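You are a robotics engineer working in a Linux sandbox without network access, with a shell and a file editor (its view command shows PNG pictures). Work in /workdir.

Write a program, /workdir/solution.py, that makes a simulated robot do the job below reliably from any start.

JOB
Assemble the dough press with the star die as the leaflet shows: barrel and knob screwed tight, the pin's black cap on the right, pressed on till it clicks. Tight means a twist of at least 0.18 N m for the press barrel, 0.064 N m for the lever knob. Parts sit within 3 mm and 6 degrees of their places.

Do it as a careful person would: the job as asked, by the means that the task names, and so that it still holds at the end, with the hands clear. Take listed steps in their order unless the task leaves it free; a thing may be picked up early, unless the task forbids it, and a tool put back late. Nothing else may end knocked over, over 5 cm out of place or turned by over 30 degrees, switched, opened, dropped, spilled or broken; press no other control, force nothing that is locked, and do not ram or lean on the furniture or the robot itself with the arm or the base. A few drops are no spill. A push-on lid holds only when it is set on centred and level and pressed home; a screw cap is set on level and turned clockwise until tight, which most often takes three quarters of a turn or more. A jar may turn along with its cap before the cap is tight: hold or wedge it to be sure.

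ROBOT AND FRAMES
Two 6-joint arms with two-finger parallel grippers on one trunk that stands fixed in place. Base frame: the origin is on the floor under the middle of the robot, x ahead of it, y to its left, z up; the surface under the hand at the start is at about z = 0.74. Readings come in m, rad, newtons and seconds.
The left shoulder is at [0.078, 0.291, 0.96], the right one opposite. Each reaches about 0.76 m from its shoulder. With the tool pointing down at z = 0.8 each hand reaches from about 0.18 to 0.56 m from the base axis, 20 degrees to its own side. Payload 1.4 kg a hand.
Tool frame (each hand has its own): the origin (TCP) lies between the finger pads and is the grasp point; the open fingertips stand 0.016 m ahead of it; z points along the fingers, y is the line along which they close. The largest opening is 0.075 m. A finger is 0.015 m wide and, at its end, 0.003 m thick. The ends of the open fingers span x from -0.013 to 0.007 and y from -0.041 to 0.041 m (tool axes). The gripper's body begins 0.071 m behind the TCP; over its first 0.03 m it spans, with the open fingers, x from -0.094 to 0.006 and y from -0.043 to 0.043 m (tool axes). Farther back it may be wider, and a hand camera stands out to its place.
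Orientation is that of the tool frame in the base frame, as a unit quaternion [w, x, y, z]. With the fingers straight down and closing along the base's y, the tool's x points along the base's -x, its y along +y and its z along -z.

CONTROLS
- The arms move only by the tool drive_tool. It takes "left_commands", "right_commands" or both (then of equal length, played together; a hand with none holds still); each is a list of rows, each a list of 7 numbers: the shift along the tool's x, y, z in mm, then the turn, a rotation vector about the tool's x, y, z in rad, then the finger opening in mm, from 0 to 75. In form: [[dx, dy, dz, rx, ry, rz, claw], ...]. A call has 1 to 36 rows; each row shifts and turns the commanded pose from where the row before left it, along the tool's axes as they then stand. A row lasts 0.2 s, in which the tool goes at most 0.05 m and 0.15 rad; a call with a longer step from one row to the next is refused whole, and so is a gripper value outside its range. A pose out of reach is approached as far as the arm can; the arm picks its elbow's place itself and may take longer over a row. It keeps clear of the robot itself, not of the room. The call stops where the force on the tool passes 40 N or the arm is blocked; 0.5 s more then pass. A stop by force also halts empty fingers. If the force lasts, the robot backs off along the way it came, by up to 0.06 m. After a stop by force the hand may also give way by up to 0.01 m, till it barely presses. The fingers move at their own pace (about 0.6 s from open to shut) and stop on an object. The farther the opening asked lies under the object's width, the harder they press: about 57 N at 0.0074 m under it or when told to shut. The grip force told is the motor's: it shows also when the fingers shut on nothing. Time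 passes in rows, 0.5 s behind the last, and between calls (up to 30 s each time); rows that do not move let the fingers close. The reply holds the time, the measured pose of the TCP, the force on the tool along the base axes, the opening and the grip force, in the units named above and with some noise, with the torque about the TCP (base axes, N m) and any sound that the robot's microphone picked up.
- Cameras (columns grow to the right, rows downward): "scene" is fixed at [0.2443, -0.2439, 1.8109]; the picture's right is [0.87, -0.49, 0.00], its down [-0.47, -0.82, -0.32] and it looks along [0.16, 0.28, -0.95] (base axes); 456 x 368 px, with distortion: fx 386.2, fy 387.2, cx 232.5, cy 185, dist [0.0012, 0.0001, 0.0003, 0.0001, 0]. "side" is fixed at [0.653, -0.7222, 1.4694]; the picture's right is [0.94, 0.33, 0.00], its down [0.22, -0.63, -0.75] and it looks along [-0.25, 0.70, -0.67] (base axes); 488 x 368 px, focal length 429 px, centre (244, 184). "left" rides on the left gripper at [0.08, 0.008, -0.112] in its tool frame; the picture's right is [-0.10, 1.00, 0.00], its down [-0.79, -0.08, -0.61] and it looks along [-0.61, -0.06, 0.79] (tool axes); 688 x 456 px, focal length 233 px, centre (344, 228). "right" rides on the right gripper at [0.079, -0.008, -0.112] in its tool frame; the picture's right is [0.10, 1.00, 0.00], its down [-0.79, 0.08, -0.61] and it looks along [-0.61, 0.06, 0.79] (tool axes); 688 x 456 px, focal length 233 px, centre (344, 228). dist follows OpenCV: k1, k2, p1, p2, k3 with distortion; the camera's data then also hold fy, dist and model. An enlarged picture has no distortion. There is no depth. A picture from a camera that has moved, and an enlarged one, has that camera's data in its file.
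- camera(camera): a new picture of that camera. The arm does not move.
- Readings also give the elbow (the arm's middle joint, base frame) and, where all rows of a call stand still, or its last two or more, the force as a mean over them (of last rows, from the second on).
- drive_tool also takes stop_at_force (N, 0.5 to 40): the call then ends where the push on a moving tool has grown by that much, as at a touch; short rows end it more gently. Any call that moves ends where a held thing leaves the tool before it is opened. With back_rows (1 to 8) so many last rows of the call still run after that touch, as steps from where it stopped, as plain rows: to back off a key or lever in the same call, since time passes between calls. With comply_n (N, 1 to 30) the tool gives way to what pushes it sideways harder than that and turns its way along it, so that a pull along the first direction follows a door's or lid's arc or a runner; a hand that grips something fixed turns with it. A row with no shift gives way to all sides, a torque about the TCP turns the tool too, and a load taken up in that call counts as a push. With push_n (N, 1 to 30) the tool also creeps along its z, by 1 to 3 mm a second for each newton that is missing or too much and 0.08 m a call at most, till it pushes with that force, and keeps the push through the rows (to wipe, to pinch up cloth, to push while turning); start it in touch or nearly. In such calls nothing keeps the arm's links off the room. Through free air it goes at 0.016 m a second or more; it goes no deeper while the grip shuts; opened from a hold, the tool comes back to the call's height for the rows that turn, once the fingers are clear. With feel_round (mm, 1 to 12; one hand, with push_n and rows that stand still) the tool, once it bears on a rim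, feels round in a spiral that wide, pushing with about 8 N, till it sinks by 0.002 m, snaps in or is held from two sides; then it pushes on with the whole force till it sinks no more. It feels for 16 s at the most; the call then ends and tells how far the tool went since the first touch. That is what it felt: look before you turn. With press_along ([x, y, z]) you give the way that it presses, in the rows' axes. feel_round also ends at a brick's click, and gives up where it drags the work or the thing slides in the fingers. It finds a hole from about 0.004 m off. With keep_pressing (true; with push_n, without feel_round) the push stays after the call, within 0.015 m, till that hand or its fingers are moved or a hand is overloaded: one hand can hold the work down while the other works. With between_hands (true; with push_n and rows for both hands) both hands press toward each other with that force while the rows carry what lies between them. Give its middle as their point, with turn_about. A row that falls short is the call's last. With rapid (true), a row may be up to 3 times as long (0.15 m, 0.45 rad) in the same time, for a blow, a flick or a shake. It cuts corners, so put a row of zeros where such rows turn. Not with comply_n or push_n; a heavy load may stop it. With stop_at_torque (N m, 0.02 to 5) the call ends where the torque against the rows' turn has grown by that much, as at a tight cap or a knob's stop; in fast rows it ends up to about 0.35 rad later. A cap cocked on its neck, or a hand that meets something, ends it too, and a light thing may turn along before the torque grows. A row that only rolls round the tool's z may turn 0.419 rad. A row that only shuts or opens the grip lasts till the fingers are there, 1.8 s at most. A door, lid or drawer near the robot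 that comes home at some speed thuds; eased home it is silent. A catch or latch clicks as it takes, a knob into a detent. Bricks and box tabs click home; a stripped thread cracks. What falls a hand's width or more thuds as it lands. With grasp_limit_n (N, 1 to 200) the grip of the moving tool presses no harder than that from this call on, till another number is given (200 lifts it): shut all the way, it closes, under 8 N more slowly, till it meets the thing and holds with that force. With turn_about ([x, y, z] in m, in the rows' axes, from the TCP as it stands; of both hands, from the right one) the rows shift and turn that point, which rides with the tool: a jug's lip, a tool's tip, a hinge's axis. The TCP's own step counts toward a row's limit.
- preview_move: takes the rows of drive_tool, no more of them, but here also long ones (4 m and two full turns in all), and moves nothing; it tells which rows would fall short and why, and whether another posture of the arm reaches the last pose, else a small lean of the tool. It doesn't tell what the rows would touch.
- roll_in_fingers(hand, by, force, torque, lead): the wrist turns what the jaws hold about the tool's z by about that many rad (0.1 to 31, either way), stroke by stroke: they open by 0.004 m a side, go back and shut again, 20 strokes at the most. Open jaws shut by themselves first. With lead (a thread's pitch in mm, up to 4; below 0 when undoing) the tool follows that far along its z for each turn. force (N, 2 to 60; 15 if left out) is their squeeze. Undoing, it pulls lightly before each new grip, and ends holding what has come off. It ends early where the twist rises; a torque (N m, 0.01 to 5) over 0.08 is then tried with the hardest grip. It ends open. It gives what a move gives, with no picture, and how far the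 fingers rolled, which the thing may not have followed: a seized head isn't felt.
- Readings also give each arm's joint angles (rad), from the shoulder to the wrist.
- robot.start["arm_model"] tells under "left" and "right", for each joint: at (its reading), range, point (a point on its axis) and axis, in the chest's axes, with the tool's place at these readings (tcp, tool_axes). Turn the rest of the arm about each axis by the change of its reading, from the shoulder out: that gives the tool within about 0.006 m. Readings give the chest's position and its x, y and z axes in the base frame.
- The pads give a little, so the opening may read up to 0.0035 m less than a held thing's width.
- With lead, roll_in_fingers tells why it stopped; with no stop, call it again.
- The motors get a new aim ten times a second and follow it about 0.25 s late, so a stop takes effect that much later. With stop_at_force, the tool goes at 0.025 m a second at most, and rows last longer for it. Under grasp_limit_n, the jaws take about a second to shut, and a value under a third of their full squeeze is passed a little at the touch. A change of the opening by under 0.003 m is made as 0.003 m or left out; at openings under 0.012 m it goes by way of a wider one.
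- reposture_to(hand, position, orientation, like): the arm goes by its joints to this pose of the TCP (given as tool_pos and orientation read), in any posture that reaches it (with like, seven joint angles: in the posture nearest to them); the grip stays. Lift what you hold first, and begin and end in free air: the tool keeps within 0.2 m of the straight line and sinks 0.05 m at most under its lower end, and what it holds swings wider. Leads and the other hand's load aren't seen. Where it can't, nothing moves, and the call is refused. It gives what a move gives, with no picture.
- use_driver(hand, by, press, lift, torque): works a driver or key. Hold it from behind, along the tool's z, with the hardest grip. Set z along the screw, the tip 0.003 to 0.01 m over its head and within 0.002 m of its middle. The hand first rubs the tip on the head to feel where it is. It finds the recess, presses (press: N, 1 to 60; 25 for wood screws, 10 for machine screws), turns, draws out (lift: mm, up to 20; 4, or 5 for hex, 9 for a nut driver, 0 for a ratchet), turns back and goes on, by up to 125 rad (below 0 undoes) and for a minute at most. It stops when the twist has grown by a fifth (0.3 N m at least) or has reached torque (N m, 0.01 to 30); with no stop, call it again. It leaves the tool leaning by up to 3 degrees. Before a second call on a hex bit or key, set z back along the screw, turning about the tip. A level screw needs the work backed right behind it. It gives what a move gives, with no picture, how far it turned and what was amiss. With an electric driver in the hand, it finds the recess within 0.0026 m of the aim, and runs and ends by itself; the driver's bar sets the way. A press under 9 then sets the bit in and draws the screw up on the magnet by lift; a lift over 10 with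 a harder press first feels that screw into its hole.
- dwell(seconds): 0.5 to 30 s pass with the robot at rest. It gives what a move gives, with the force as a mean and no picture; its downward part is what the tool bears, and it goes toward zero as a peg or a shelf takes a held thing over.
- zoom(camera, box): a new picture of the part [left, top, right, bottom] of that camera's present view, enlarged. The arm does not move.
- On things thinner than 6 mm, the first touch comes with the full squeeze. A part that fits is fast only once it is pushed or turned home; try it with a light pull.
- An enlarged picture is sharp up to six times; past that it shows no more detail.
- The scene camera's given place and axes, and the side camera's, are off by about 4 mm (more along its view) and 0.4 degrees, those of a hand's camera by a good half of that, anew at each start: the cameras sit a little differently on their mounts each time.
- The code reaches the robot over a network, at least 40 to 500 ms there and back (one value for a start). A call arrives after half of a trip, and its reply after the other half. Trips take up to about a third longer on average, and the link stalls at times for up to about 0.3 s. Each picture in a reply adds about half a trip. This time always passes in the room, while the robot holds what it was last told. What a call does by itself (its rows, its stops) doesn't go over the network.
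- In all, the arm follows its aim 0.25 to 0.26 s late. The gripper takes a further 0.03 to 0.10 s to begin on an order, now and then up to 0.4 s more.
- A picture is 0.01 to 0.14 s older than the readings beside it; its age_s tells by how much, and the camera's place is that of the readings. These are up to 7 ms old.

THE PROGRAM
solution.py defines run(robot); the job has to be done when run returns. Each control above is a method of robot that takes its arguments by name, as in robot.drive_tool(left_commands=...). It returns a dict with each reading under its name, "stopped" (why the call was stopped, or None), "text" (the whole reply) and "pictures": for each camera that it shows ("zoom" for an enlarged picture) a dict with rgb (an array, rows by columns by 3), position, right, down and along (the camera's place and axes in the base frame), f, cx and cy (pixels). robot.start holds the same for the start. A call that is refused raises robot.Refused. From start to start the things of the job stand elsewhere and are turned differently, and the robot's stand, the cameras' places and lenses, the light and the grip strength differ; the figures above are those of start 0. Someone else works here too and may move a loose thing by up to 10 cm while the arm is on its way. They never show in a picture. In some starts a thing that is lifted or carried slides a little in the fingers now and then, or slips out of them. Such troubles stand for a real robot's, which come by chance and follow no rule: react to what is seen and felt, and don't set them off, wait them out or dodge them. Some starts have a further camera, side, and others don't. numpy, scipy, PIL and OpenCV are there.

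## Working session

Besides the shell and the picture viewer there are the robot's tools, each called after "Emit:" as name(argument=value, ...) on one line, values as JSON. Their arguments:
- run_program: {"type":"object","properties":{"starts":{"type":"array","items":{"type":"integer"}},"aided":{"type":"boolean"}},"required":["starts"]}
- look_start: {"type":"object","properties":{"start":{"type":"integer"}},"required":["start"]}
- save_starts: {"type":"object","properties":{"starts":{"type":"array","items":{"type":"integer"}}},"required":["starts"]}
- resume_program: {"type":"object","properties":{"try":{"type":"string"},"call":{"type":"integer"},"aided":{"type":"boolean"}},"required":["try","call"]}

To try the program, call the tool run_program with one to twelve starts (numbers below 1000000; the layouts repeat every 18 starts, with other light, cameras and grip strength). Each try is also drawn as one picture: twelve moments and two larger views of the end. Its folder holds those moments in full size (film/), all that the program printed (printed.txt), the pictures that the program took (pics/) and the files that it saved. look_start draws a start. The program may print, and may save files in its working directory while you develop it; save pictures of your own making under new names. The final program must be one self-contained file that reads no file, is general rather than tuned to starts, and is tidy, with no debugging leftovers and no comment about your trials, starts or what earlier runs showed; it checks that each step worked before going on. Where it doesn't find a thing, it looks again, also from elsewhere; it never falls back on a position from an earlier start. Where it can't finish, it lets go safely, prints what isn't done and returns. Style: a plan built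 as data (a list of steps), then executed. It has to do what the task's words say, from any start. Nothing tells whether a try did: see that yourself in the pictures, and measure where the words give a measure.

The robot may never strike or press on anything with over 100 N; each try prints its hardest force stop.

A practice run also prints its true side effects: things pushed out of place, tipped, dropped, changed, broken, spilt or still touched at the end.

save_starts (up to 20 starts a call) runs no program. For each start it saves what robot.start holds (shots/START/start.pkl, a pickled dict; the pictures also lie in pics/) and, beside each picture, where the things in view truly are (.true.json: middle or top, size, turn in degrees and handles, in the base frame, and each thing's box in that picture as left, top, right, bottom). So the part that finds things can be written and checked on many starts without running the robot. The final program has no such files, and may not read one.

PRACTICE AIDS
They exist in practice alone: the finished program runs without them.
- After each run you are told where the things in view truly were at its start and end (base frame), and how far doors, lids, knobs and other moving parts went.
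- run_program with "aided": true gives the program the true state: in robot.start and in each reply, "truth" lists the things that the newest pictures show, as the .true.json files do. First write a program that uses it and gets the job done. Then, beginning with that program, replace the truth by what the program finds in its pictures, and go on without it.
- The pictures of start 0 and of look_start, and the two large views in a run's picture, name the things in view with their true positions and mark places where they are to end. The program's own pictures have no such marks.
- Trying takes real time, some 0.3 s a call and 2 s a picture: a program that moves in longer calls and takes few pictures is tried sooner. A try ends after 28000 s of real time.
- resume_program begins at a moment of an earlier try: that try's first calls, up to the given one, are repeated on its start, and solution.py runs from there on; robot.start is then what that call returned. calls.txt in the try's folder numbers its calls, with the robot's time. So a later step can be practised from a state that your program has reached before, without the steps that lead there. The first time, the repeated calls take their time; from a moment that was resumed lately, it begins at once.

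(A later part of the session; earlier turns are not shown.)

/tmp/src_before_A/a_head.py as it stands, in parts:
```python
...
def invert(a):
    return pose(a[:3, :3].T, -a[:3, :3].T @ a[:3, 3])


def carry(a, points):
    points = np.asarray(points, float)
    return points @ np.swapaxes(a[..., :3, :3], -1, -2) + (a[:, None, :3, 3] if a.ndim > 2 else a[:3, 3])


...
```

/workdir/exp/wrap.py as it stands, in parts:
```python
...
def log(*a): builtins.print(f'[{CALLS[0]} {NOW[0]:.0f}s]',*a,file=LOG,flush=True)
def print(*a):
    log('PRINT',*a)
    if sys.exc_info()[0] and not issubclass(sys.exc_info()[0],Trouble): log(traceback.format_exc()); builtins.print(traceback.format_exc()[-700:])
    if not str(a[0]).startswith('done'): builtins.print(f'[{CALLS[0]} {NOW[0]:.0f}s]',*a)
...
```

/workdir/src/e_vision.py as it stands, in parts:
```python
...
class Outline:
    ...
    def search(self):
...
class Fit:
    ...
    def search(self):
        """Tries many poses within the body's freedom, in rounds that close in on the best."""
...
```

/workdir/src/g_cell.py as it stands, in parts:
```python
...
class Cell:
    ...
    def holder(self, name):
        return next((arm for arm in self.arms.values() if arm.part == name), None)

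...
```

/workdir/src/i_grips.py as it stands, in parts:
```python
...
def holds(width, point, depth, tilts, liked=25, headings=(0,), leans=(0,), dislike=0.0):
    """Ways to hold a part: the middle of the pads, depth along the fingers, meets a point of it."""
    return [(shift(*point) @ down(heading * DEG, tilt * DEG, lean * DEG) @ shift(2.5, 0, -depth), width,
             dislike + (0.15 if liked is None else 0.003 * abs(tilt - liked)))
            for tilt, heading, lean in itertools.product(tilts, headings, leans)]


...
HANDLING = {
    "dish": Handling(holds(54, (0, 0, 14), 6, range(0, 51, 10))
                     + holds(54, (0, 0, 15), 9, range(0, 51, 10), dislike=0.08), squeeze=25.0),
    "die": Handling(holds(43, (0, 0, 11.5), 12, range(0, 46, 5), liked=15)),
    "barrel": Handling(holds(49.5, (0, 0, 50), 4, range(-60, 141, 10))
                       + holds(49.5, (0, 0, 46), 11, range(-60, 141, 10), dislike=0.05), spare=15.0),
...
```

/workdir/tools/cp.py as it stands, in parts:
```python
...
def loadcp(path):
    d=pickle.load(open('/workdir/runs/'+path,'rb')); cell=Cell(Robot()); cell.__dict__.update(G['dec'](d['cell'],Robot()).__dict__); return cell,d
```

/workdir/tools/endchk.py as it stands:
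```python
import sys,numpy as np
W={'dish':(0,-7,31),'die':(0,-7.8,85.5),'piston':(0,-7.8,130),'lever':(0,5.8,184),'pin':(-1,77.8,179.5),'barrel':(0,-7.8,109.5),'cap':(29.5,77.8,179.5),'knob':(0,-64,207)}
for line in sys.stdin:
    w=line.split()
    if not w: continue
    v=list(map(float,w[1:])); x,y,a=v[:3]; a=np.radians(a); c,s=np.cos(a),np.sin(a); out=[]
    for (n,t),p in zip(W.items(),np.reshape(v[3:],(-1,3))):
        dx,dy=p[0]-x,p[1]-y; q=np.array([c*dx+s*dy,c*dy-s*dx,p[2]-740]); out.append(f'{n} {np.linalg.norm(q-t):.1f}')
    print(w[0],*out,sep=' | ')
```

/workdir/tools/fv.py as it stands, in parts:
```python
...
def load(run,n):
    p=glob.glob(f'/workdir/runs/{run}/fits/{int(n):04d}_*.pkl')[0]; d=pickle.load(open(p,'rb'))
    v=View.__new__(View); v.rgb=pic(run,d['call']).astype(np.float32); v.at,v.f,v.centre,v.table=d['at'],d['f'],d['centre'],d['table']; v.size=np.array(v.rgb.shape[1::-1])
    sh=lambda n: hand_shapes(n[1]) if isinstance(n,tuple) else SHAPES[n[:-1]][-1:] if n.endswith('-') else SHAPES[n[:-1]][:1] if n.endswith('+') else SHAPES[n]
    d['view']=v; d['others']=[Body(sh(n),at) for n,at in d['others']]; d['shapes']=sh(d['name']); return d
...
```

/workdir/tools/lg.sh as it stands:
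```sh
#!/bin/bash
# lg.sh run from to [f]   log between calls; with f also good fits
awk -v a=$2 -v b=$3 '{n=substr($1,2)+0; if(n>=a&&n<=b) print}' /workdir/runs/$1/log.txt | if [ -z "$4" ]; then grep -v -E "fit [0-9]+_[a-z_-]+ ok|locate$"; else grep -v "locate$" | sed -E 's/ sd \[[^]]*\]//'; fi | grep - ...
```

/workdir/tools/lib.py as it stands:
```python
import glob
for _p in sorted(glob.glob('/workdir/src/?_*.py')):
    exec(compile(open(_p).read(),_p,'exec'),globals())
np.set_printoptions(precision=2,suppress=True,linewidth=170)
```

```bash
cd /workdir; python3 tools/endchk.py <<'EOF'
59 448 80 -108  441 81 771  441 83 825 441 83 870 452 79 924 522 57 919 441 82 850 512 27 919 386 100 947
61 467 112 -103 460 112 771 459 113 825 459 114 870 471 111 924 542 96 919 459 114 850 535 65 919 403 127 947
62 465 6 -101 458 9 771 457 7 825 458 9 870 470 6 924 541 -7 919 457 8 850 535 -38 919 401 20 947
64 501 23 -108 495 24 771 494 25 825 494 26 870 506 22 924 575 1 919 494 25 850 565 -30 919 440 44 947
66 435 38 -111 429 39 771 427 40 825 428 41 870 440 36 924 507 11 919 428 40 850 496 -20 919 375 61 947
EOF
tools/lg.sh 045_start58 400 462 | head -50; ls runs/045_start58/*.pkl
```

```text
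59 | dish 1.2 | die 0.9 | piston 0.7 | lever 1.7 | pin 0.6 | barrel 0.8 | cap 1.4 | knob 1.2
61 | dish 1.6 | die 1.0 | piston 0.5 | lever 1.7 | pin 1.3 | barrel 0.7 | cap 1.5 | knob 1.7
62 | dish 1.7 | die 0.8 | piston 1.6 | lever 1.3 | pin 1.1 | barrel 0.8 | cap 0.9 | knob 2.1
64 | dish 1.3 | die 0.8 | piston 0.7 | lever 0.9 | pin 1.2 | barrel 0.8 | cap 1.4 | knob 1.2
66 | dish 1.6 | die 1.2 | piston 0.3 | lever 0.4 | pin 1.1 | barrel 1.0 | cap 2.8 | knob 0.3
[400 622s] fit 0180_pin BAD sup 0.33 cov 0.53 n 96 f 431 moved [-7. 0.2 -4.7 0.9 3.5 -0.] sd [3.1 1.2 1.5 0.9 2.3 0.7] <genexpr>
[400 622s] fit 0182_pin BAD sup 0.37 cov 0.73 n 63 f 431 moved [-7.4 0.8 -6.3 0.7 2.7 -0.] sd [4.9 1.9 1.8 0.9 2. 0.7] <genexpr>
[400 622s] fit 0183_pin BAD sup 0.33 cov 0.73 n 72 f 431 moved [-1.5 -2.2 -4.8 -0.1 -0.2 -0.1] sd [4.5 1.5 1. 0.8 2. 0.7] <genexpr>
[400 622s] fit 0185_pin BAD sup 0.35 cov 0.46 n 90 f 431 moved [8.2 -3. 0.8 -1.9 -7. -0.] sd [4. 1.6 0.4 0.9 3.1 0.7] <genexpr>
[400 622s] fit 0186_pin BAD sup 0.39 cov 0.42 n 189 f 431 moved [-0.3 -3.1 -1.4 0.1 -1. -0.1] sd [1.1 0.5 0.1 0.6 1.8 0.7] <genexpr>
[400 622s] advance_pin left -> 2.98 
[408 631s] inspect pin left .. -> (left, [0.3 -0.4 3.1 0.7 -0.6 0.]) 
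[408 631s] STEP 11 press the cap on from the right till it clicks cpu 48
[409 631s] plan_haul cap .. -> <cap right hold 5 mark 0.71 rest None> 
[419 646s] pick <cap right hold 5 mark 0.71 rest None> 
[420 653s] STOP drive_tool stopped in row 34 (right hand): the held thing left the tool; the commanded pose is now the measured one
[420 653s] text: heard: thud
[420 653s] TROUBLE the right arm was stopped: stopped in row 34 (right hand): the held thing left the tool; the commanded pose is now the measured one move<go<travel<approach<fetch<press_cap
[420 653s] PRINT trouble with 'press the cap on from the right till it clicks': the right arm was stopped: stopped in row 34 (right hand): the held thing left the tool; the commanded pose is
[433 670s] survey .. 
[434 670s] STEP 11 press the cap on from the right till it clicks cpu 51
[438 681s] fit 0208_cap BAD sup 0.39 cov 0.85 n 135 f 699 moved [0. -0.9 -1.5 -0.4 -0. 0.] sd [0. 0.3 0.2 2.1 0. 0.] rate_poses
[438 681s] fit 0209_cap BAD sup 0.36 cov 0.84 n 132 f 699 moved [0. 0. -1.5 0.3 -0. -0.] sd [0. 0.3 0.2 2. 0. 0.] rate_poses
[438 681s] fit 0210_cap BAD sup 0.36 cov 0.84 n 137 f 699 moved [0. -1.7 -2.7 -2.8 0. 0.] sd [0. 0.3 0.3 1.7 0. 0.] rate_poses
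[438 681s] fit 0214_cap BAD sup 0.36 cov 0.85 n 135 f 699 moved [0. -0.6 -1.5 -0.4 0. 0.] sd [0. 0.3 0.3 1.9 0. 0.] rate_poses
[438 681s] fit 0215_cap BAD sup 0.36 cov 0.85 n 129 f 699 moved [0. 0.3 -1.5 0.7 0. -0.] sd [0. 0.4 0.2 2.1 0. 0.] rate_poses
[438 681s] fit 0216_cap BAD sup 0.40 cov 0.85 n 136 f 699 moved [0. 0.9 -1.6 0.4 0. -0.] sd [0. 0.4 0.2 2.1 0. 0.] rate_poses
[438 681s] fit 0223_cap BAD sup 0.36 cov 0.85 n 129 f 699 moved [0. 1.2 2.5 -1.1 -0. 0.] sd [0. 0.5 0.2 2.3 0. 0.] rate_poses
[438 681s] fit 0224_cap BAD sup 0.34 cov 0.84 n 128 f 699 moved [0. 0.3 2.5 1.4 -0. -0.] sd [0. 0.4 0.2 2. 0. 0.] rate_poses
[438 681s] fit 0225_cap BAD sup 0.34 cov 0.84 n 132 f 699 moved [0. 0.4 3.4 -1.8 0. 0.] sd [0. 0.3 0.3 1.8 0. 0.] rate_poses
[438 681s] fit 0229_cap BAD sup 0.34 cov 0.85 n 133 f 699 moved [0. 0.1 2.6 -0.9 -0. 0.] sd [0. 0.4 0.3 1.8 0. 0.] rate_poses
[438 681s] fit 0230_cap BAD sup 0.36 cov 0.85 n 125 f 699 moved [0. -0.2 2.5 0.2 0. -0.] sd [0. 0.5 0.2 2.1 0. 0.] rate_poses
[438 681s] fit 0231_cap BAD sup 0.38 cov 0.85 n 131 f 699 moved [0. -1.4 2.5 -0.4 -0. 0.] sd [0. 0.5 0.2 2.2 0. 0.] rate_poses
[440 684s] fit 0245_cap BAD sup 0.40 cov 0.83 n 134 f 697 moved [0. 1.5 -2.1 1.2 0. -0.] sd [0. 0.3 0.3 1.8 0. 0.] rate_poses
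[440 684s] fit 0246_cap BAD sup 0.40 cov 0.83 n 135 f 697 moved [0. 2.1 -2. 0.6 -0. -0.] sd [0. 0.3 0.3 1.9 0. 0.] rate_poses
[440 684s] fit 0247_cap BAD sup 0.35 cov 0.83 n 133 f 697 moved [0. 0.9 -1.1 -1.3 0. 0.] sd [0. 0.4 0.3 2.2 0. 0.] rate_poses
[440 684s] fit 0254_cap BAD sup 0.41 cov 0.83 n 129 f 697 moved [0. 2. 1.8 1.6 -0. -0.] sd [0. 0.5 0.2 2.3 0. 0.] rate_poses
[440 684s] fit 0255_cap BAD sup 0.37 cov 0.83 n 124 f 697 moved [0. 1.7 2.5 -0.9 0. 0.] sd [0. 0.5 0.3 2.5 0. 0.] rate_poses
[440 684s] fit 0260_cap BAD sup 0.38 cov 0.83 n 131 f 697 moved [0. -0.9 2.9 0.4 0. -0.] sd [0. 0.4 0.3 1.8 0. 0.] rate_poses
[440 684s] fit 0261_cap BAD sup 0.37 cov 0.83 n 130 f 697 moved [0. -1.6 2.9 -0.9 -0. 0.] sd [0. 0.4 0.3 2.1 0. 0.] rate_poses
[440 684s] fit 0262_cap BAD sup 0.39 cov 0.83 n 127 f 697 moved [0. -2. 2.2 -0.6 0. 0.] sd [0. 0.5 0.2 2.2 0. 0.] rate_poses
[440 684s] fit 0270_cap BAD sup 0.39 cov 0.83 n 129 f 697 moved [0. -2. -1.6 -1.8 0. 0.] sd [0. 0.4 0.3 2.2 0. 0.] rate_poses
[442 689s] fit 0276_cap BAD sup 0.40 cov 0.83 n 140 f 699 moved [0. -3.2 -2.1 1.8 0. -0.] sd [0. 0.4 0.3 2. 0. 0.] rate_poses
[442 689s] fit 0277_cap BAD sup 0.36 cov 0.82 n 141 f 699 moved [0. -2.4 -2.2 3.5 -0. -0.] sd [0. 0.4 0.4 2.3 0. 0.] rate_poses
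[442 689s] fit 0278_cap BAD sup 0.35 cov 0.82 n 139 f 699 moved [0. -0.4 -1.6 0.3 0. -0.] sd [0. 0.3 0.4 1.9 0. 0.] rate_poses
[442 689s] fit 0282_cap BAD sup 0.36 cov 0.83 n 139 f 699 moved [0. 0.7 -1.5 -1.3 0. 0.] sd [0. 0.3 0.4 2.3 0. 0.] rate_poses
[442 689s] fit 0283_cap BAD sup 0.41 cov 0.82 n 139 f 699 moved [0. 2.6 -2.1 -4. 0. 0.] sd [0. 0.4 0.3 2.1 0. 0.] rate_poses
[442 689s] fit 0290_cap BAD sup 0.39 cov 0.83 n 135 f 699 moved [0. 3.1 2.4 0.2 -0. -0.] sd [0. 0.5 0.3 2.1 0. 0.] rate_poses
[442 689s] fit 0291_cap BAD sup 0.41 cov 0.82 n 128 f 699 moved [0. 3.5 2.6 0.1 0. -0.] sd [0. 0.5 0.3 2. 0. 0.] rate_poses
[442 689s] fit 0292_cap BAD sup 0.41 cov 0.82 n 137 f 699 moved [0. 4. 2.1 3.7 0. -0.] sd [0. 0.5 0.4 2. 0. 0.] rate_poses
[442 689s] fit 0293_cap BAD sup 0.34 cov 0.82 n 135 f 699 moved [0. 0.2 2. 0.5 0. -0.] sd [0. 0.4 0.5 1.9 0. 0.] rate_poses
[442 689s] fit 0296_cap BAD sup 0.34 cov 0.84 n 134 f 699 moved [0. 0.2 2.3 1.8 0. -0.] sd [0. 0.3 0.5 1.7 0. 0.] rate_poses
[442 689s] fit 0297_cap BAD sup 0.29 cov 0.82 n 135 f 699 moved [0. -1.1 2. -0. 0. 0.] sd [0. 0.6 0.4 2.4 0. 0.] rate_poses
[442 689s] fit 0298_cap BAD sup 0.37 cov 0.81 n 132 f 699 moved [0. -3.8 2.9 -2.8 0. 0.] sd [0. 0.5 0.4 2.2 0. 0.] rate_poses
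[442 689s] fit 0299_cap BAD sup 0.40 cov 0.82 n 132 f 699 moved [0. -3.4 2.4 0.5 -0. -0.] sd [0. 0.5 0.3 2.2 0. 0.] rate_poses
runs/045_start58/cp_0.pkl
runs/045_start58/cp_126.pkl
runs/045_start58/cp_151.pkl
runs/045_start58/cp_182.pkl
runs/045_start58/cp_23.pkl
runs/045_start58/cp_248.pkl
runs/045_start58/cp_276.pkl
runs/045_start58/cp_295.pkl
runs/045_start58/cp_351.pkl
runs/045_start58/cp_408.pkl
runs/045_start58/cp_434.pkl
runs/045_start58/cp_450.pkl
runs/045_start58/cp_464.pkl
runs/045_start58/cp_480.pkl
runs/045_start58/cp_496.pkl
runs/045_start58/cp_512.pkl
runs/045_start58/cp_55.pkl
runs/045_start58/cp_94.pkl
runs/045_start58/start.pkl
runs/045_start58/tp_268.pkl
runs/045_start58/tp_420.pkl
runs/045_start58/tp_444.pkl
runs/045_start58/tp_459.pkl
runs/045_start58/tp_474.pkl
runs/045_start58/tp_490.pkl
runs/045_start58/tp_506.pkl
runs/045_start58/tp_522.pkl
```

View /workdir/runs/045_start58/film.png

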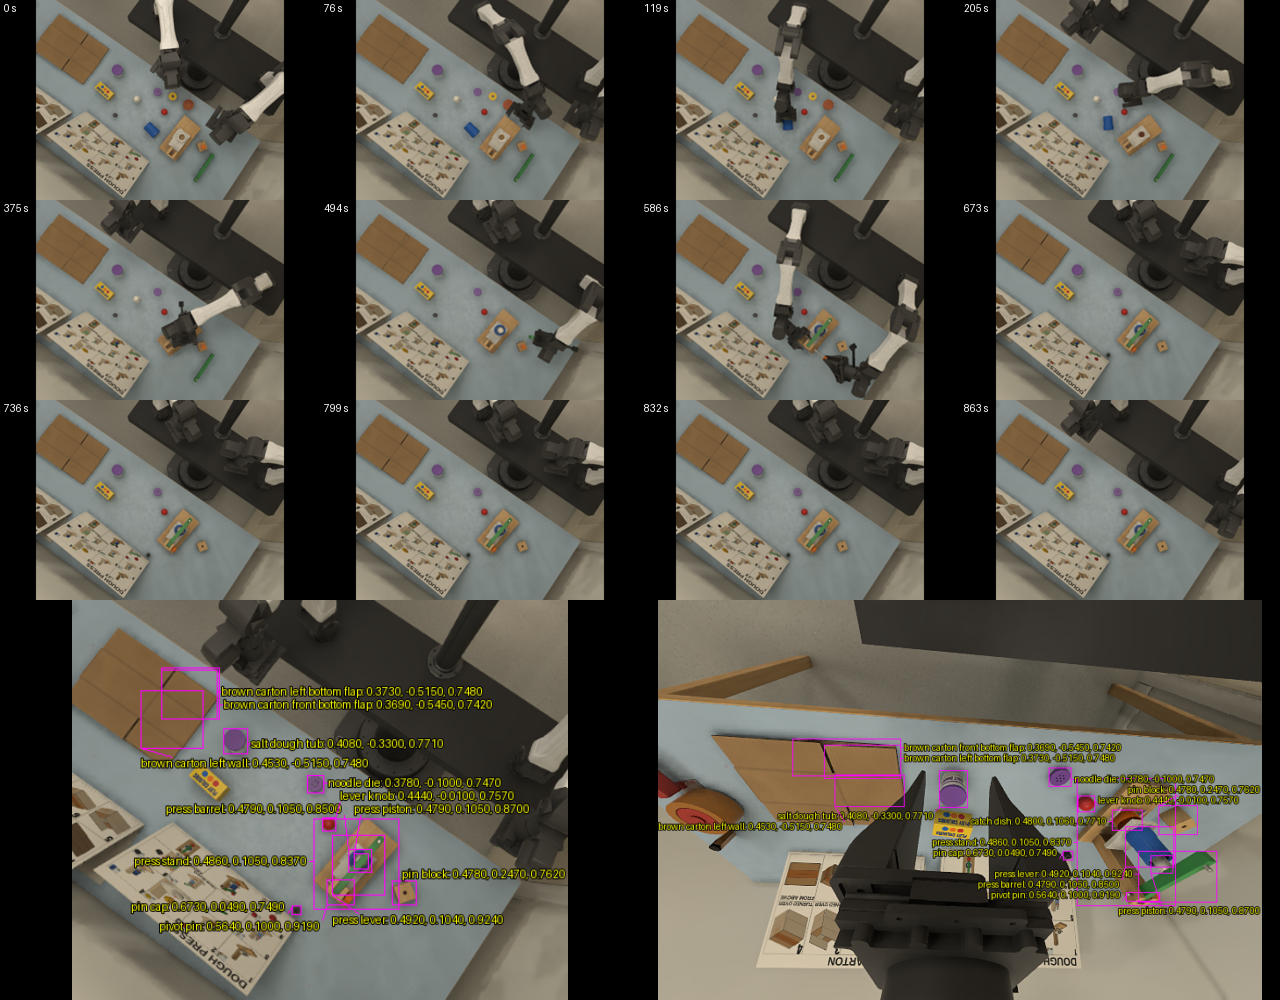

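```bash
cd /workdir; tools/lg.sh 045_start62 110 360 | cut -c1-150 | head -120
```

```text
[112 164s] slide left 2.00 off [0.1 1.5 2.4]
[112 164s] bottom left 1.50 -> .. 
[117 167s] inspect dish left .. -> (left, [0.2 -59. 0.7 0.1 0. 0.]) 
[125 186s] nudge dish 5.50 -> right 
[127 186s] inspect dish right .. -> (right, [-1.6 0.6 0.2 0. 0.2 -0.]) 
[127 186s] STEP 5 lay the star die on the neck cpu 21
[128 186s] plan_haul die .. -> <die left hold 9 mark 0.58 rest None> 
[138 205s] pick <die left hold 9 mark 0.58 rest None> 
[149 222s] slide left off [0.4 0.4 4.3]
[150 224s] slide left off [0.6 0.3 4.3]
[156 230s] slide left off [0.1 -0.1 4.1]
[157 232s] slide left off [0.5 -0.1 4.2]
[162 237s] slide left off [0.8 1.4 4.7]
[163 238s] slide left off [0.3 1.8 4.7]
[168 244s] slide left off [1.2 2.2 5.]
[169 246s] slide left off [1.6 2.2 5.]
[175 252s] slide left off [-0.8 0.4 3.6]
[176 254s] slide left off [-0.2 0.3 3.6]
[181 259s] slide left off [-0.3 -1.5 4.3]
[182 261s] slide left off [-0.4 -1.4 4.3]
[187 266s] slide left off [0.7 1.6 5.]
[188 268s] slide left off [1.4 1.3 4.9]
[193 273s] slide left off [-0.1 2.3 4.8]
[194 274s] slide left off [0.3 2.3 4.9]
[200 281s] slide left off [1.4 0.8 5.1]
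[201 282s] slide left off [1.6 1.6 5.4]
[206 288s] slide left off [0.2 1.4 3.9]
[207 290s] slide left off [0.4 1.4 4.]
[212 295s] slide left off [-0.2 1.3 4.9]
[213 296s] slide left off [1. 1.8 5.3]
[221 303s] slide left off [1.3 1.1 5.1]
[222 305s] slide left off [1.6 1.5 5.2]
[223 307s] TROUBLE the die does not go in enter<drop_in
[223 307s] PRINT trouble with 'lay the star die on the neck': the die does not go in
[229 320s] survey .. 
[230 320s] STEP 5 lay the star die on the neck cpu 27
[230 320s] plan_haul die .. -> <die left hold 9 mark 0.69 rest None> 
[242 336s] slide left off [0.3 0.8 4.5]
[243 338s] slide left off [0.1 1. 4.5]
[248 344s] slide left off [1.1 0.2 4.5]
[249 345s] slide left off [0.6 0.6 4.6]
[254 351s] slide left off [1.2 1.6 5.2]
[255 352s] slide left off [0.9 3.2 5.5]
[260 358s] slide left off [1.5 2.8 5.]
[261 360s] slide left off [1.6 2.8 4.9]
[266 365s] slide left off [0.5 1.1 4.5]
[267 366s] slide left off [-0.9 1.7 4.6]
[274 374s] slide left off [1.3 4.5 4.9]
[275 376s] slide left off [1.7 4.3 4.7]
[281 382s] slide left off [1.5 1.8 5.2]
[282 384s] slide left off [0.9 2.3 5.]
[288 390s] slide left off [0.2 2.4 5.2]
[289 392s] slide left off [-0.1 2.7 5.2]
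[294 397s] slide left off [1.7 1.5 5.3]
[295 399s] slide left off [1.5 1.8 5.3]
[303 406s] slide left off [0.2 1.9 3.7]
[304 408s] slide left off [0.1 1.8 3.6]
[309 413s] slide left off [0.5 3. 5.4]
[310 415s] slide left off [1.1 2.8 5.1]
[315 420s] slide left off [1.3 1.9 4.8]
[316 422s] slide left off [2. 2. 5.]
[317 424s] TROUBLE the die does not go in enter<drop_in
[317 424s] PRINT trouble with 'lay the star die on the neck': the die does not go in
[322 433s] survey .. 
[322 433s] plan_haul die -> <die left hold 9 mark 0.52 rest (array([410., 225., 740.]), 0)> 
[332 448s] put_down <die left hold 9 mark 0.52 rest (array([410., 225., 740.]), 0)> 
[332 448s] STEP 5 lay the star die on the neck cpu 33
[333 448s] plan_haul die .. -> <die left hold 6 mark 0.74 rest None> 
[342 459s] pick <die left hold 6 mark 0.74 rest None> 
[351 469s] slide left off [1.5 1.3 3.5]
[352 471s] slide left off [1.6 1. 3.4]
[357 476s] slide left off [0.9 1.7 3.8]
[358 478s] slide left off [1.3 1.4 3.7]
```

```bash
cd /workdir; python3 - <<'EOF'
import re,glob
rows=[]
for d in sorted(glob.glob('runs/0[34]*_start*/log.txt')):
    on=False; hold=None; zs=[]
    for l in open(d):
        if 'STEP' in l: on='star die' in l
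        if not on: continue
        m=re.search(r'pick <die (\w+) hold (\d+)',l)
        if m:
            if zs: rows.append((hold,d[5:16],zs,None)); zs=[]
            hold=int(m[2])
        m=re.search(r'slide \w+ (2.00|3.00)?\s*-> None off \[(.*)\]',l)
        if m: zs.append(round(float(m[2].split()[2])+(-3 if m[1] else .5),1))
        m=re.search(r'inspect\s+die .*-> \(\w+, \[(.*)\]',l)
        if m: rows.append((hold,d[5:16],zs,m[1].split()[:3])); zs=[]
for r in sorted(rows,key=lambda r:r[0] or 0): print(r[0],r[1],r[2][:10],len(r[2]),r[3])
EOF
tools/lg.sh 045_start62 358 400 | cut -c1-150 | head -20
```

```text
None 030_start0/ [] 0 ['0.3', '0.7', '-0.1']
None 030_start2/ [] 0 ['-0.', '0.6', '-0.2']
None 030_start5/ [] 0 ['-0.1', '0.2', '0.3']
None 030_start7/ [] 0 ['0.2', '0.3', '-0.4']
None 031_start1/ [] 0 ['-0.4', '0.8', '-0.']
None 031_start3/ [] 0 ['0.4', '0.4', '0.1']
None 031_start6/ [] 0 ['0.3', '0.2', '-0.2']
None 031_start8/ [] 0 ['0.1', '0.4', '-0.2']
None 032_start10 [] 0 ['0.4', '0.1', '-0.3']
None 032_start11 [] 0 ['-1.1', '0.5', '-0.2']
None 032_start8/ [] 0 ['0.2', '0.', '-0.1']
None 032_start9/ [] 0 ['-0.1', '0.7', '-0.2']
None 035_start10 [] 0 ['0.4', '0.8', '-0.1']
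None 035_start12 [] 0 ['-0.3', '-0.4', '-0.3']
None 035_start16 [] 0 ['-0.4', '0.9', '0.']
None 035_start8/ [] 0 ['0.1', '0.8', '-0.1']
None 036_start15 [] 0 ['0.2', '1.1', '-0.1']
None 036_start2/ [] 0 ['0.', '0.6', '-0.3']
None 038_start13 [] 0 ['-0.2', '0.2', '-0.1']
None 038_start14 [] 0 ['0.4', '0.5', '-0.4']
None 038_start17 [] 0 ['0.', '0.6', '0.3']
None 038_start4/ [] 0 ['0.1', '0.9', '0.']
None 039_start15 [] 0 ['-0.3', '0.1', '-0.']
None 039_start2/ [] 0 ['0.1', '0.7', '-0.3']
None 039_start5/ [] 0 ['-0.4', '0.', '0.3']
None 039_start8/ [] 0 ['0.2', '0.6', '0.']
None 040_start37 [] 0 ['0.2', '-0.2', '-0.1']
None 040_start42 [] 0 ['-0.1', '-0.3', '-0.']
None 040_start47 [] 0 ['0.', '1.1', '-0.2']
None 040_start8/ [] 0 ['-0.1', '0.5', '-0.2']
None 041_start39 [] 0 ['0.1', '0.7', '0.2']
None 041_start46 [] 0 ['0.', '-0.2', '-0.1']
None 041_start48 [] 0 ['-1.1', '0.3', '-0.1']
None 041_start52 [] 0 ['-0.1', '0.9', '0.1']
None 043_start43 [] 0 ['0.2', '0.7', '0.1']
None 043_start45 [] 0 ['0.4', '0.7', '0.']
None 043_start54 [] 0 ['-0.1', '0.2', '-0.']
None 043_start56 [] 0 ['0.1', '-0.3', '-0.2']
None 044_start57 [] 0 ['-0.5', '0.5', '0.3']
None 044_start60 [] 0 ['-0.7', '0.6', '-0.']
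None 044_start63 [] 0 ['0.', '-0.', '0.2']
None 044_start67 [] 0 ['-0.2', '0.2', '-0.']
None 045_start58 [] 0 ['-0.', '0.6', '0.1']
None 045_start59 [] 0 ['-0.4', '0.3', '0.2']
None 045_start61 [] 0 ['0.2', '0.7', '-0.5']
None 045_start62 [] 0 ['0.7', '0.9', '-0.2']
None 045_start64 [] 0 ['0.1', '-0.3', '-0.3']
None 045_start66 [] 0 ['0.3', '0.4', '-0.1']
[358 478s] slide left off [1.3 1.4 3.7]
[364 484s] slide left off [0.5 1.6 3.9]
[365 486s] slide left off [0.2 1.5 3.6]
[370 492s] slide left off [1.3 1.3 4.]
[371 493s] slide left off [1.5 1.3 3.9]
[377 500s] slide left off [0.2 0.9 -0.1]
[377 500s] enter left 7 6.50 -> [448. 9.6 818.1 -0.1 -0. -101.1] 
[378 501s] slide left 2.00 off [0.2 1.4 2.9]
[378 501s] bottom left 3.00 -> .. 
[383 505s] inspect die left .. -> (left, [0.7 0.9 -0.2 0.1 0.1 0.]) 
[383 505s] STEP 6 set the barrel on the neck cpu 36
[384 505s] plan_haul barrel .. -> <barrel right hold 35 mark 0.45 rest None> 
[393 520s] pick <barrel right hold 35 mark 0.45 rest None> 
```

```bash
cd /workdir; grep -m6 -E "pick <die|pick +<die|slide " runs/045_start62/log.txt; python3 - <<'EOF'
import re,glob
rows=[]
for d in sorted(glob.glob('runs/0[34]*_start*/log.txt')):
    on=False; hold=None; zs=[]
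    for l in open(d):
        if 'STEP' in l: on='star die' in l
        if not on: continue
        m=re.search(r'pick\s+<die (\w+) hold (\d+)',l)
        if m:
            if zs: rows.append((hold,d[5:16],zs,None)); zs=[]
            hold=int(m[2])
        m=re.search(r'slide\s+\w+\s*(2.00|3.00)?\s*-> None off \[(.*)\]',l)
        if m: zs.append(round(float(m[2].split()[2])+(-3 if m[1] else .5),1))
        m=re.search(r'inspect\s+die .*-> \(\w+, \[(.*)\]',l)
        if m: rows.append((hold,d[5:16],zs,m[1].split()[:3])); zs=[]
for r in sorted(rows,key=lambda r:r[0] or 0): print(r[0],r[1],r[2][:10],len(r[2]))
EOF
tools/py fv.py 045_start62 3 0.6 c147 c148 c151 c152 c153 c155
```

```text
[91 132s] STEP 4 slide the dish under the shelf cpu 18
[112 164s]   slide  left 2.00 -> None off [0.1 1.5 2.4]
[127 186s] PRINT done: slide the dish under the shelf
[138 205s]  pick  <die left hold 9 mark 0.58 rest None> -> None 
[149 222s]   slide  left -> None off [0.4 0.4 4.3]
[150 224s]   slide  left -> None off [0.6 0.3 4.3]
4 031_start1/ [-0.1, -0.2] 2
4 031_start3/ [3.0, 0.5] 2
4 032_start11 [1.2, -0.3] 2
4 035_start12 [0.0, -0.2] 2
4 036_start15 [0.9, 0.2] 2
4 036_start2/ [4.1, 3.8, 3.3, 0.7] 4
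4 038_start13 [3.3, 0.7] 2
4 038_start14 [3.9, 4.0, 3.5, 3.0] 4
4 038_start17 [2.9, 2.7] 2
4 038_start4/ [3.7, 3.2] 2
4 040_start37 [0.3, 0.0] 2
4 040_start47 [4.8, 3.8, 2.9, 0.4] 4
4 041_start39 [1.6, 0.4] 2
4 041_start48 [1.7, 0.5] 2
4 043_start43 [1.8, 1.2] 2
4 043_start54 [3.1, 2.9] 2
4 044_start57 [3.3, -0.2] 2
4 044_start67 [2.6, 2.3] 2
4 045_start58 [3.6, 0.0] 2
4 045_start61 [3.7, -0.2] 2
4 045_start66 [1.6, 1.2] 2
5 030_start2/ [1.3, 0.7] 2
5 030_start7/ [4.8, 4.5, 4.5, 4.2, 4.2, 4.2, 5.4, 5.2, 2.8, 2.0] 10
5 035_start10 [1.6, 1.5] 2
5 035_start8/ [3.7, 3.4] 2
5 039_start15 [4.6, 4.1, 3.2, 2.5] 4
5 039_start2/ [3.8, 3.8, -0.2, -0.8] 4
5 045_start64 [0.4, 0.0] 2
6 030_start0/ [4.3, 3.9, 4.0, 3.8, 3.9, 3.7, 4.4, 4.4, 3.4, 2.1] 11
6 030_start5/ [3.8, 2.8, -0.3] 3
6 031_start6/ [0.6, -0.4] 2
6 031_start8/ [0.4, -0.3] 2
6 032_start10 [3.5, 2.6, 2.8] 3
6 032_start8/ [1.0, 0.5] 2
6 035_start16 [4.0, 4.0, 3.6, 3.1] 4
6 039_start5/ [0.4, -0.1] 2
6 040_start42 [3.7, 3.7] 2
6 041_start46 [2.7, 2.3] 2
6 041_start52 [1.4, 0.4] 2
6 043_start56 [2.9, 2.4] 2
6 044_start60 [3.4, 1.7, 1.7] 3
6 045_start59 [1.0, 0.2] 2
6 045_start62 [4.0, 3.9, 4.3, 4.2, 4.4, 4.1, 4.5, 4.4, 0.4, -0.1] 10
7 032_start9/ [4.7, 4.5, 4.0, 3.3, 3.4] 5
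7 044_start63 [4.4, 4.3, 4.2, 4.1, 5.0, 5.0, 6.0, 5.8, 2.2, 1.2] 11
8 043_start45 [4.3, 4.3, 3.6, 4.1] 4
9 039_start8/ [2.4, 2.0] 2
9 040_start8/ [1.0, 0.9] 2
9 045_start62 [4.8, 4.8, 4.6, 4.7, 5.2, 5.2, 5.5, 5.5, 4.1, 4.1] 48Traceback (most recent call last):
  File "/workdir/tools/fv.py", line 18, in <module>
    if a[0]=='c': im=pic(run,int(a[1:]))
                     ~~~^^^^^^^^^^^^^^^^
  File "/workdir/tools/fv.py", line 13, in pic
    return np.array(Image.open(files[calls.index(call)]).convert('RGB'))
                                     ~~~~~~~~~~~^^^^^^
ValueError: 148 is not in list
```

View /workdir/view/a.png

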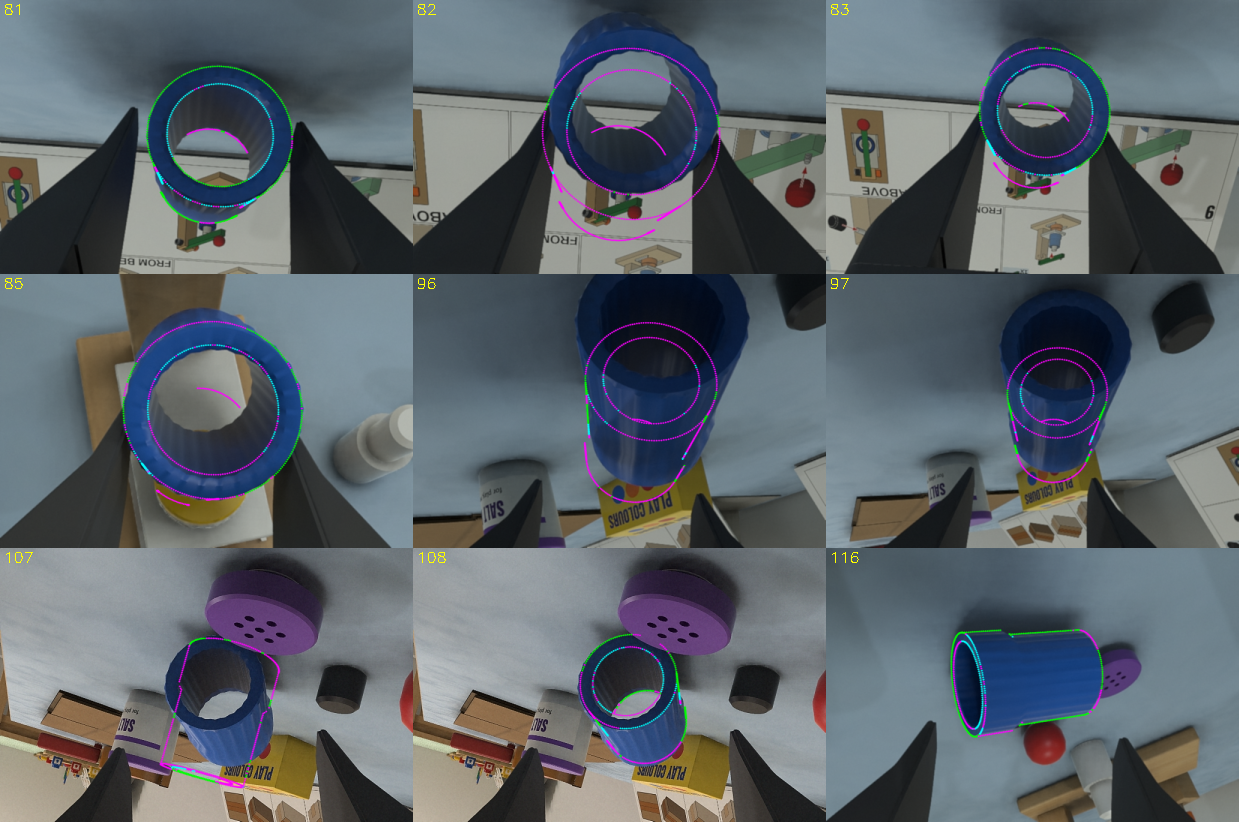

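```bash
cd /workdir; cat tools/cp.py; cat > tools/t40.py <<'EOF'
from cp import *
import glob,pickle,re
for f in ['045_start62/tp_223.pkl','045_start62/tp_317.pkl']:
    cell,d=loadcp(f); arm=cell.holder('die')
    print(carry(invert(arm.load.at),[(5.5,21,16),(-6.5,21,16),(5.5,-21,16)]).round(1), arm.gap)
EOF
tools/py t40.py; grep -E "fit .*_die" runs/045_start62/log.txt | sed -n 3,14p | cut -c1-170; sed -n 140,156p runs/045_start62/calls.txt | cut -c1-120;  grep -E "^(14[5-9]|15[0-9]) " runs/045_start62/moves.txt
```

```text
# load a checkpoint into the offline harness
from fake import *
import re
src=open('/workdir/exp/wrap.py').read()
exec(src[src.index('def dec('):src.index('def save(')],G)
def loadcp(path):
    d=pickle.load(open('/workdir/runs/'+path,'rb')); cell=Cell(Robot()); cell.__dict__.update(G['dec'](d['cell'],Robot()).__dict__); return cell,d
[[ 16.4 -13.8   0.7]
 [ 10.4 -19.8   9.1]
 [-13.3  15.9   0.6]] 41.6
[[ 16.4 -13.9   0.6]
 [ 10.3 -19.9   9. ]
 [-13.3  15.9   0.6]] 41.6
[19 8s]      fit 0029_noodle_die ok  sup 0.91 cov 0.94 n 140 f 2491 moved [-0.3  0.4  0.   0.   0.  -0. ] sd [0.1 0.2 0.  0.  0.  6. ] locate
[20 8s]      fit 0030_noodle_die BAD sup 0.32 cov 0.99 n 136 f 2518 moved [ 1.5 -0.3  0.   0.   0.  -0. ] sd [0.2 0.4 0.  0.  0.  6. ] locate
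[131 196s]      fit 0069_die ok  sup 0.98 cov 0.83 n 302 f 699 moved [-1.9  3.5  0.9 -0.3  0.5  0. ] sd [0.2 0.2 0.1 0.2 0.2 5. ] sight
[135 201s]      fit 0070_die ok  sup 0.94 cov 0.90 n 325 f 699 moved [ 1.5  0.4 -0.  -0.   0.3  0.1] sd [0.2 0.2 0.1 0.1 0.1 5. ] sight
[138 205s]      fit 0071_die ok  sup 0.88 cov 0.90 n 414 f 1162 moved [-0.3  0.3  0.  -0.1  0.4 -0. ] sd [0.2 0.2 0.1 0.1 0.1 0.7] see_load
[140 213s]      fit 0072_die ok  sup 0.88 cov 0.85 n 414 f 1162 moved [0.1 0.1 0.  0.  0.  0. ] sd [0.2 0.2 0.1 0.1 0.1 0.7] see_load
[142 213s]      fit 0074_die ok  sup 0.88 cov 0.85 n 413 f 1162 moved [-0.1 -0.3 -0.1 -0.  -0.1  0. ] sd [0.2 0.2 0.1 0.1 0.1 0.7] see_load
[147 218s]      fit 0076_die ok  sup 0.87 cov 0.84 n 414 f 1162 moved [-0. -0.  0. -0. -0. -0.] sd [0.2 0.2 0.1 0.1 0.1 0.7] see_load
[153 225s]      fit 0078_die ok  sup 0.88 cov 0.85 n 414 f 1162 moved [-0.   0.   0.1 -0.   0.  -0. ] sd [0.2 0.2 0.1 0.1 0.1 0.7] see_load
[160 233s]      fit 0080_die ok  sup 0.88 cov 0.86 n 414 f 1162 moved [ 0.  0. -0. -0.  0. -0.] sd [0.2 0.2 0.1 0.1 0.1 0.7] see_load
[166 240s]      fit 0082_die ok  sup 0.89 cov 0.85 n 412 f 1162 moved [-0.1  0.  -0.   0.   0.  -0. ] sd [0.2 0.2 0.1 0.1 0.1 0.7] see_load
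[172 247s]      fit 0084_die ok  sup 0.88 cov 0.85 n 412 f 1162 moved [-0.  0.  0. -0.  0. -0.] sd [0.2 0.2 0.1 0.1 0.1 0.7] see_load
140 212.9 s zoom
141 213.1 s zoom
142 213.4 s zoom
143 215.9 s drive_tool
144 217.1 s drive_tool
145 218.2 s drive_tool
146 218.3 s zoom
147 218.7 s zoom
148 220.1 s drive_tool
149 222.0 s drive_tool
150 223.6 s drive_tool
151 225.2 s drive_tool
152 225.2 s zoom
153 225.5 s zoom
154 226.9 s drive_tool
155 228.0 s drive_tool
156 230.0 s drive_tool
145 {} left n3 claw 0 pos [455.4  20.5 836. ] F [-0.1  0.4 -1. ] T [ 0.01  0.02 -0.01] gap 41.6 grip 25.9
148 {} left n3 claw 0 pos [455.7  19.9 834.6] F [0.2 1.2 0.2] T [0.04 0.04 0.03] gap 41.6 grip 26.1
149 {} left n7 claw 0 pos [456.1  19.4 829.1] F [-2.9  1.8  5.2] T [ 0.    0.02 -0.03] gap 41.6 grip 26.2
150 {} left n5 claw 0 pos [456.   19.2 829.1] F [-1.1  1.8  5.1] T [0.01 0.01 0.  ] gap 41.6 grip 26.2
151 {} left n5 claw 0 pos [454.8  19.2 835.6] F [ 0.1  0.1 -0.3] T [-0.03 -0.01 -0.01] gap 41.6 grip 26.6
154 {} left n3 claw 0 pos [455.4  20.  833.7] F [-0.6  0.   0.5] T [ 0.04  0.   -0.02] gap 41.6 grip 26.3
155 {} left n3 claw 0 pos [454.9  18.8 834. ] F [ 0.   0.4 -0.9] T [-0.02 -0.02 -0.01] gap 41.6 grip 26.6
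156 {} left n7 claw 0 pos [455.1  18.6 829.1] F [-2.   1.4  2.7] T [ 0.01  0.03 -0.03] gap 41.6 grip 26.5
157 {} left n5 claw 0 pos [455.   18.3 829.2] F [-2.5  2.1  3.8] T [0.   0.   0.01] gap 41.6 grip 26.2
158 {} left n5 claw 0 pos [455.7  19.9 836.7] F [ 0.  -0.4 -0.8] T [ 0.01  0.   -0.03] gap 41.6 grip 26.4
```

```bash
cd /workdir; cat > tools/t41.py <<'EOF'
from fake import *
import glob,pickle,re
for lg in sorted(glob.glob('/workdir/runs/04*_start*/log.txt')):
    d=lg[:-8]; last=None; hold=None; on=False; zs=[]
    for l in open(lg):
        if 'STEP' in l: on='star die' in l
        if not on: continue
        m=re.search(r'pick\s+<die (\w+) hold (\d+)',l)
        if m: hold=int(m[2]); hand=m[1]
        m=re.search(r'fit (\d+_die) ok .*see_load',l)
        if m and not zs: last=m[1]
        m=re.search(r'slide\s+\w+\s*(2.00|3.00)?\s*-> None off \[(.*)\]',l)
        if m: zs.append(round(float(m[2].split()[2])+(-3 if m[1] else .5),1))
    if not last or not zs: continue
    try: f=pickle.load(open(f'{d}/fits/{last}.pkl','rb'))
    except Exception as e: continue
    hands=[at for n,at in f['others'] if isinstance(n,tuple)]
    tool=min(hands,key=lambda t:np.linalg.norm(t[:3,3]-f['result'][:3,3]))
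    g=invert(f['result'])@tool; h=HANDLING['die'].holds[hold]
    print(d[14:],hold,'corner z',carry(g,(5.5,0,16))[2].round(1),'planned',carry(h,(5.5,0,16))[2].round(1),'overhang',(6-carry(g,(5.5,0,16))[2]).round(1),zs[:6])
EOF
tools/py t41.py
```

```text
040_start37 4 corner z 3.8 planned 5.0 overhang 2.2 [0.3, 0.0]
040_start42 6 corner z 6.1 planned 4.0 overhang -0.1 [3.7, 3.7]
040_start47 4 corner z 5.0 planned 5.0 overhang 1.0 [4.8, 3.8, 2.9, 0.4]
040_start8 9 corner z 2.9 planned 3.0 overhang 3.1 [1.0, 0.9]
041_start39 4 corner z 3.9 planned 5.0 overhang 2.1 [1.6, 0.4]
041_start46 6 corner z 3.8 planned 4.0 overhang 2.2 [2.7, 2.3]
041_start48 4 corner z 3.4 planned 5.0 overhang 2.6 [1.7, 0.5]
041_start52 6 corner z 5.4 planned 4.0 overhang 0.6 [1.4, 0.4]
043_start43 4 corner z 3.3 planned 5.0 overhang 2.7 [1.8, 1.2]
043_start45 8 corner z 2.5 planned 3.3 overhang 3.5 [4.3, 4.3, 3.6, 4.1]
043_start54 4 corner z 3.7 planned 5.0 overhang 2.3 [3.1, 2.9]
043_start56 6 corner z 3.4 planned 4.0 overhang 2.6 [2.9, 2.4]
044_start57 4 corner z 5.5 planned 5.0 overhang 0.5 [3.3, -0.2]
044_start60 6 corner z 3.4 planned 4.0 overhang 2.6 [3.4, 1.7, 1.7]
044_start63 7 corner z 1.6 planned 3.6 overhang 4.4 [4.4, 4.3, 4.2, 4.1, 5.0, 5.0]
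044_start67 4 corner z 3.8 planned 5.0 overhang 2.2 [2.6, 2.3]
045_start58 4 corner z 1.8 planned 5.0 overhang 4.2 [3.6, 0.0]
045_start59 6 corner z 4.7 planned 4.0 overhang 1.3 [1.0, 0.2]
045_start61 4 corner z 4.1 planned 5.0 overhang 1.9 [3.7, -0.2]
045_start62 6 corner z 0.7 planned 4.0 overhang 5.3 [4.8, 4.8, 4.6, 4.7, 5.2, 5.2]
045_start64 5 corner z 5.1 planned 4.5 overhang 0.9 [0.4, 0.0]
045_start66 4 corner z 4.2 planned 5.0 overhang 1.8 [1.6, 1.2]
```

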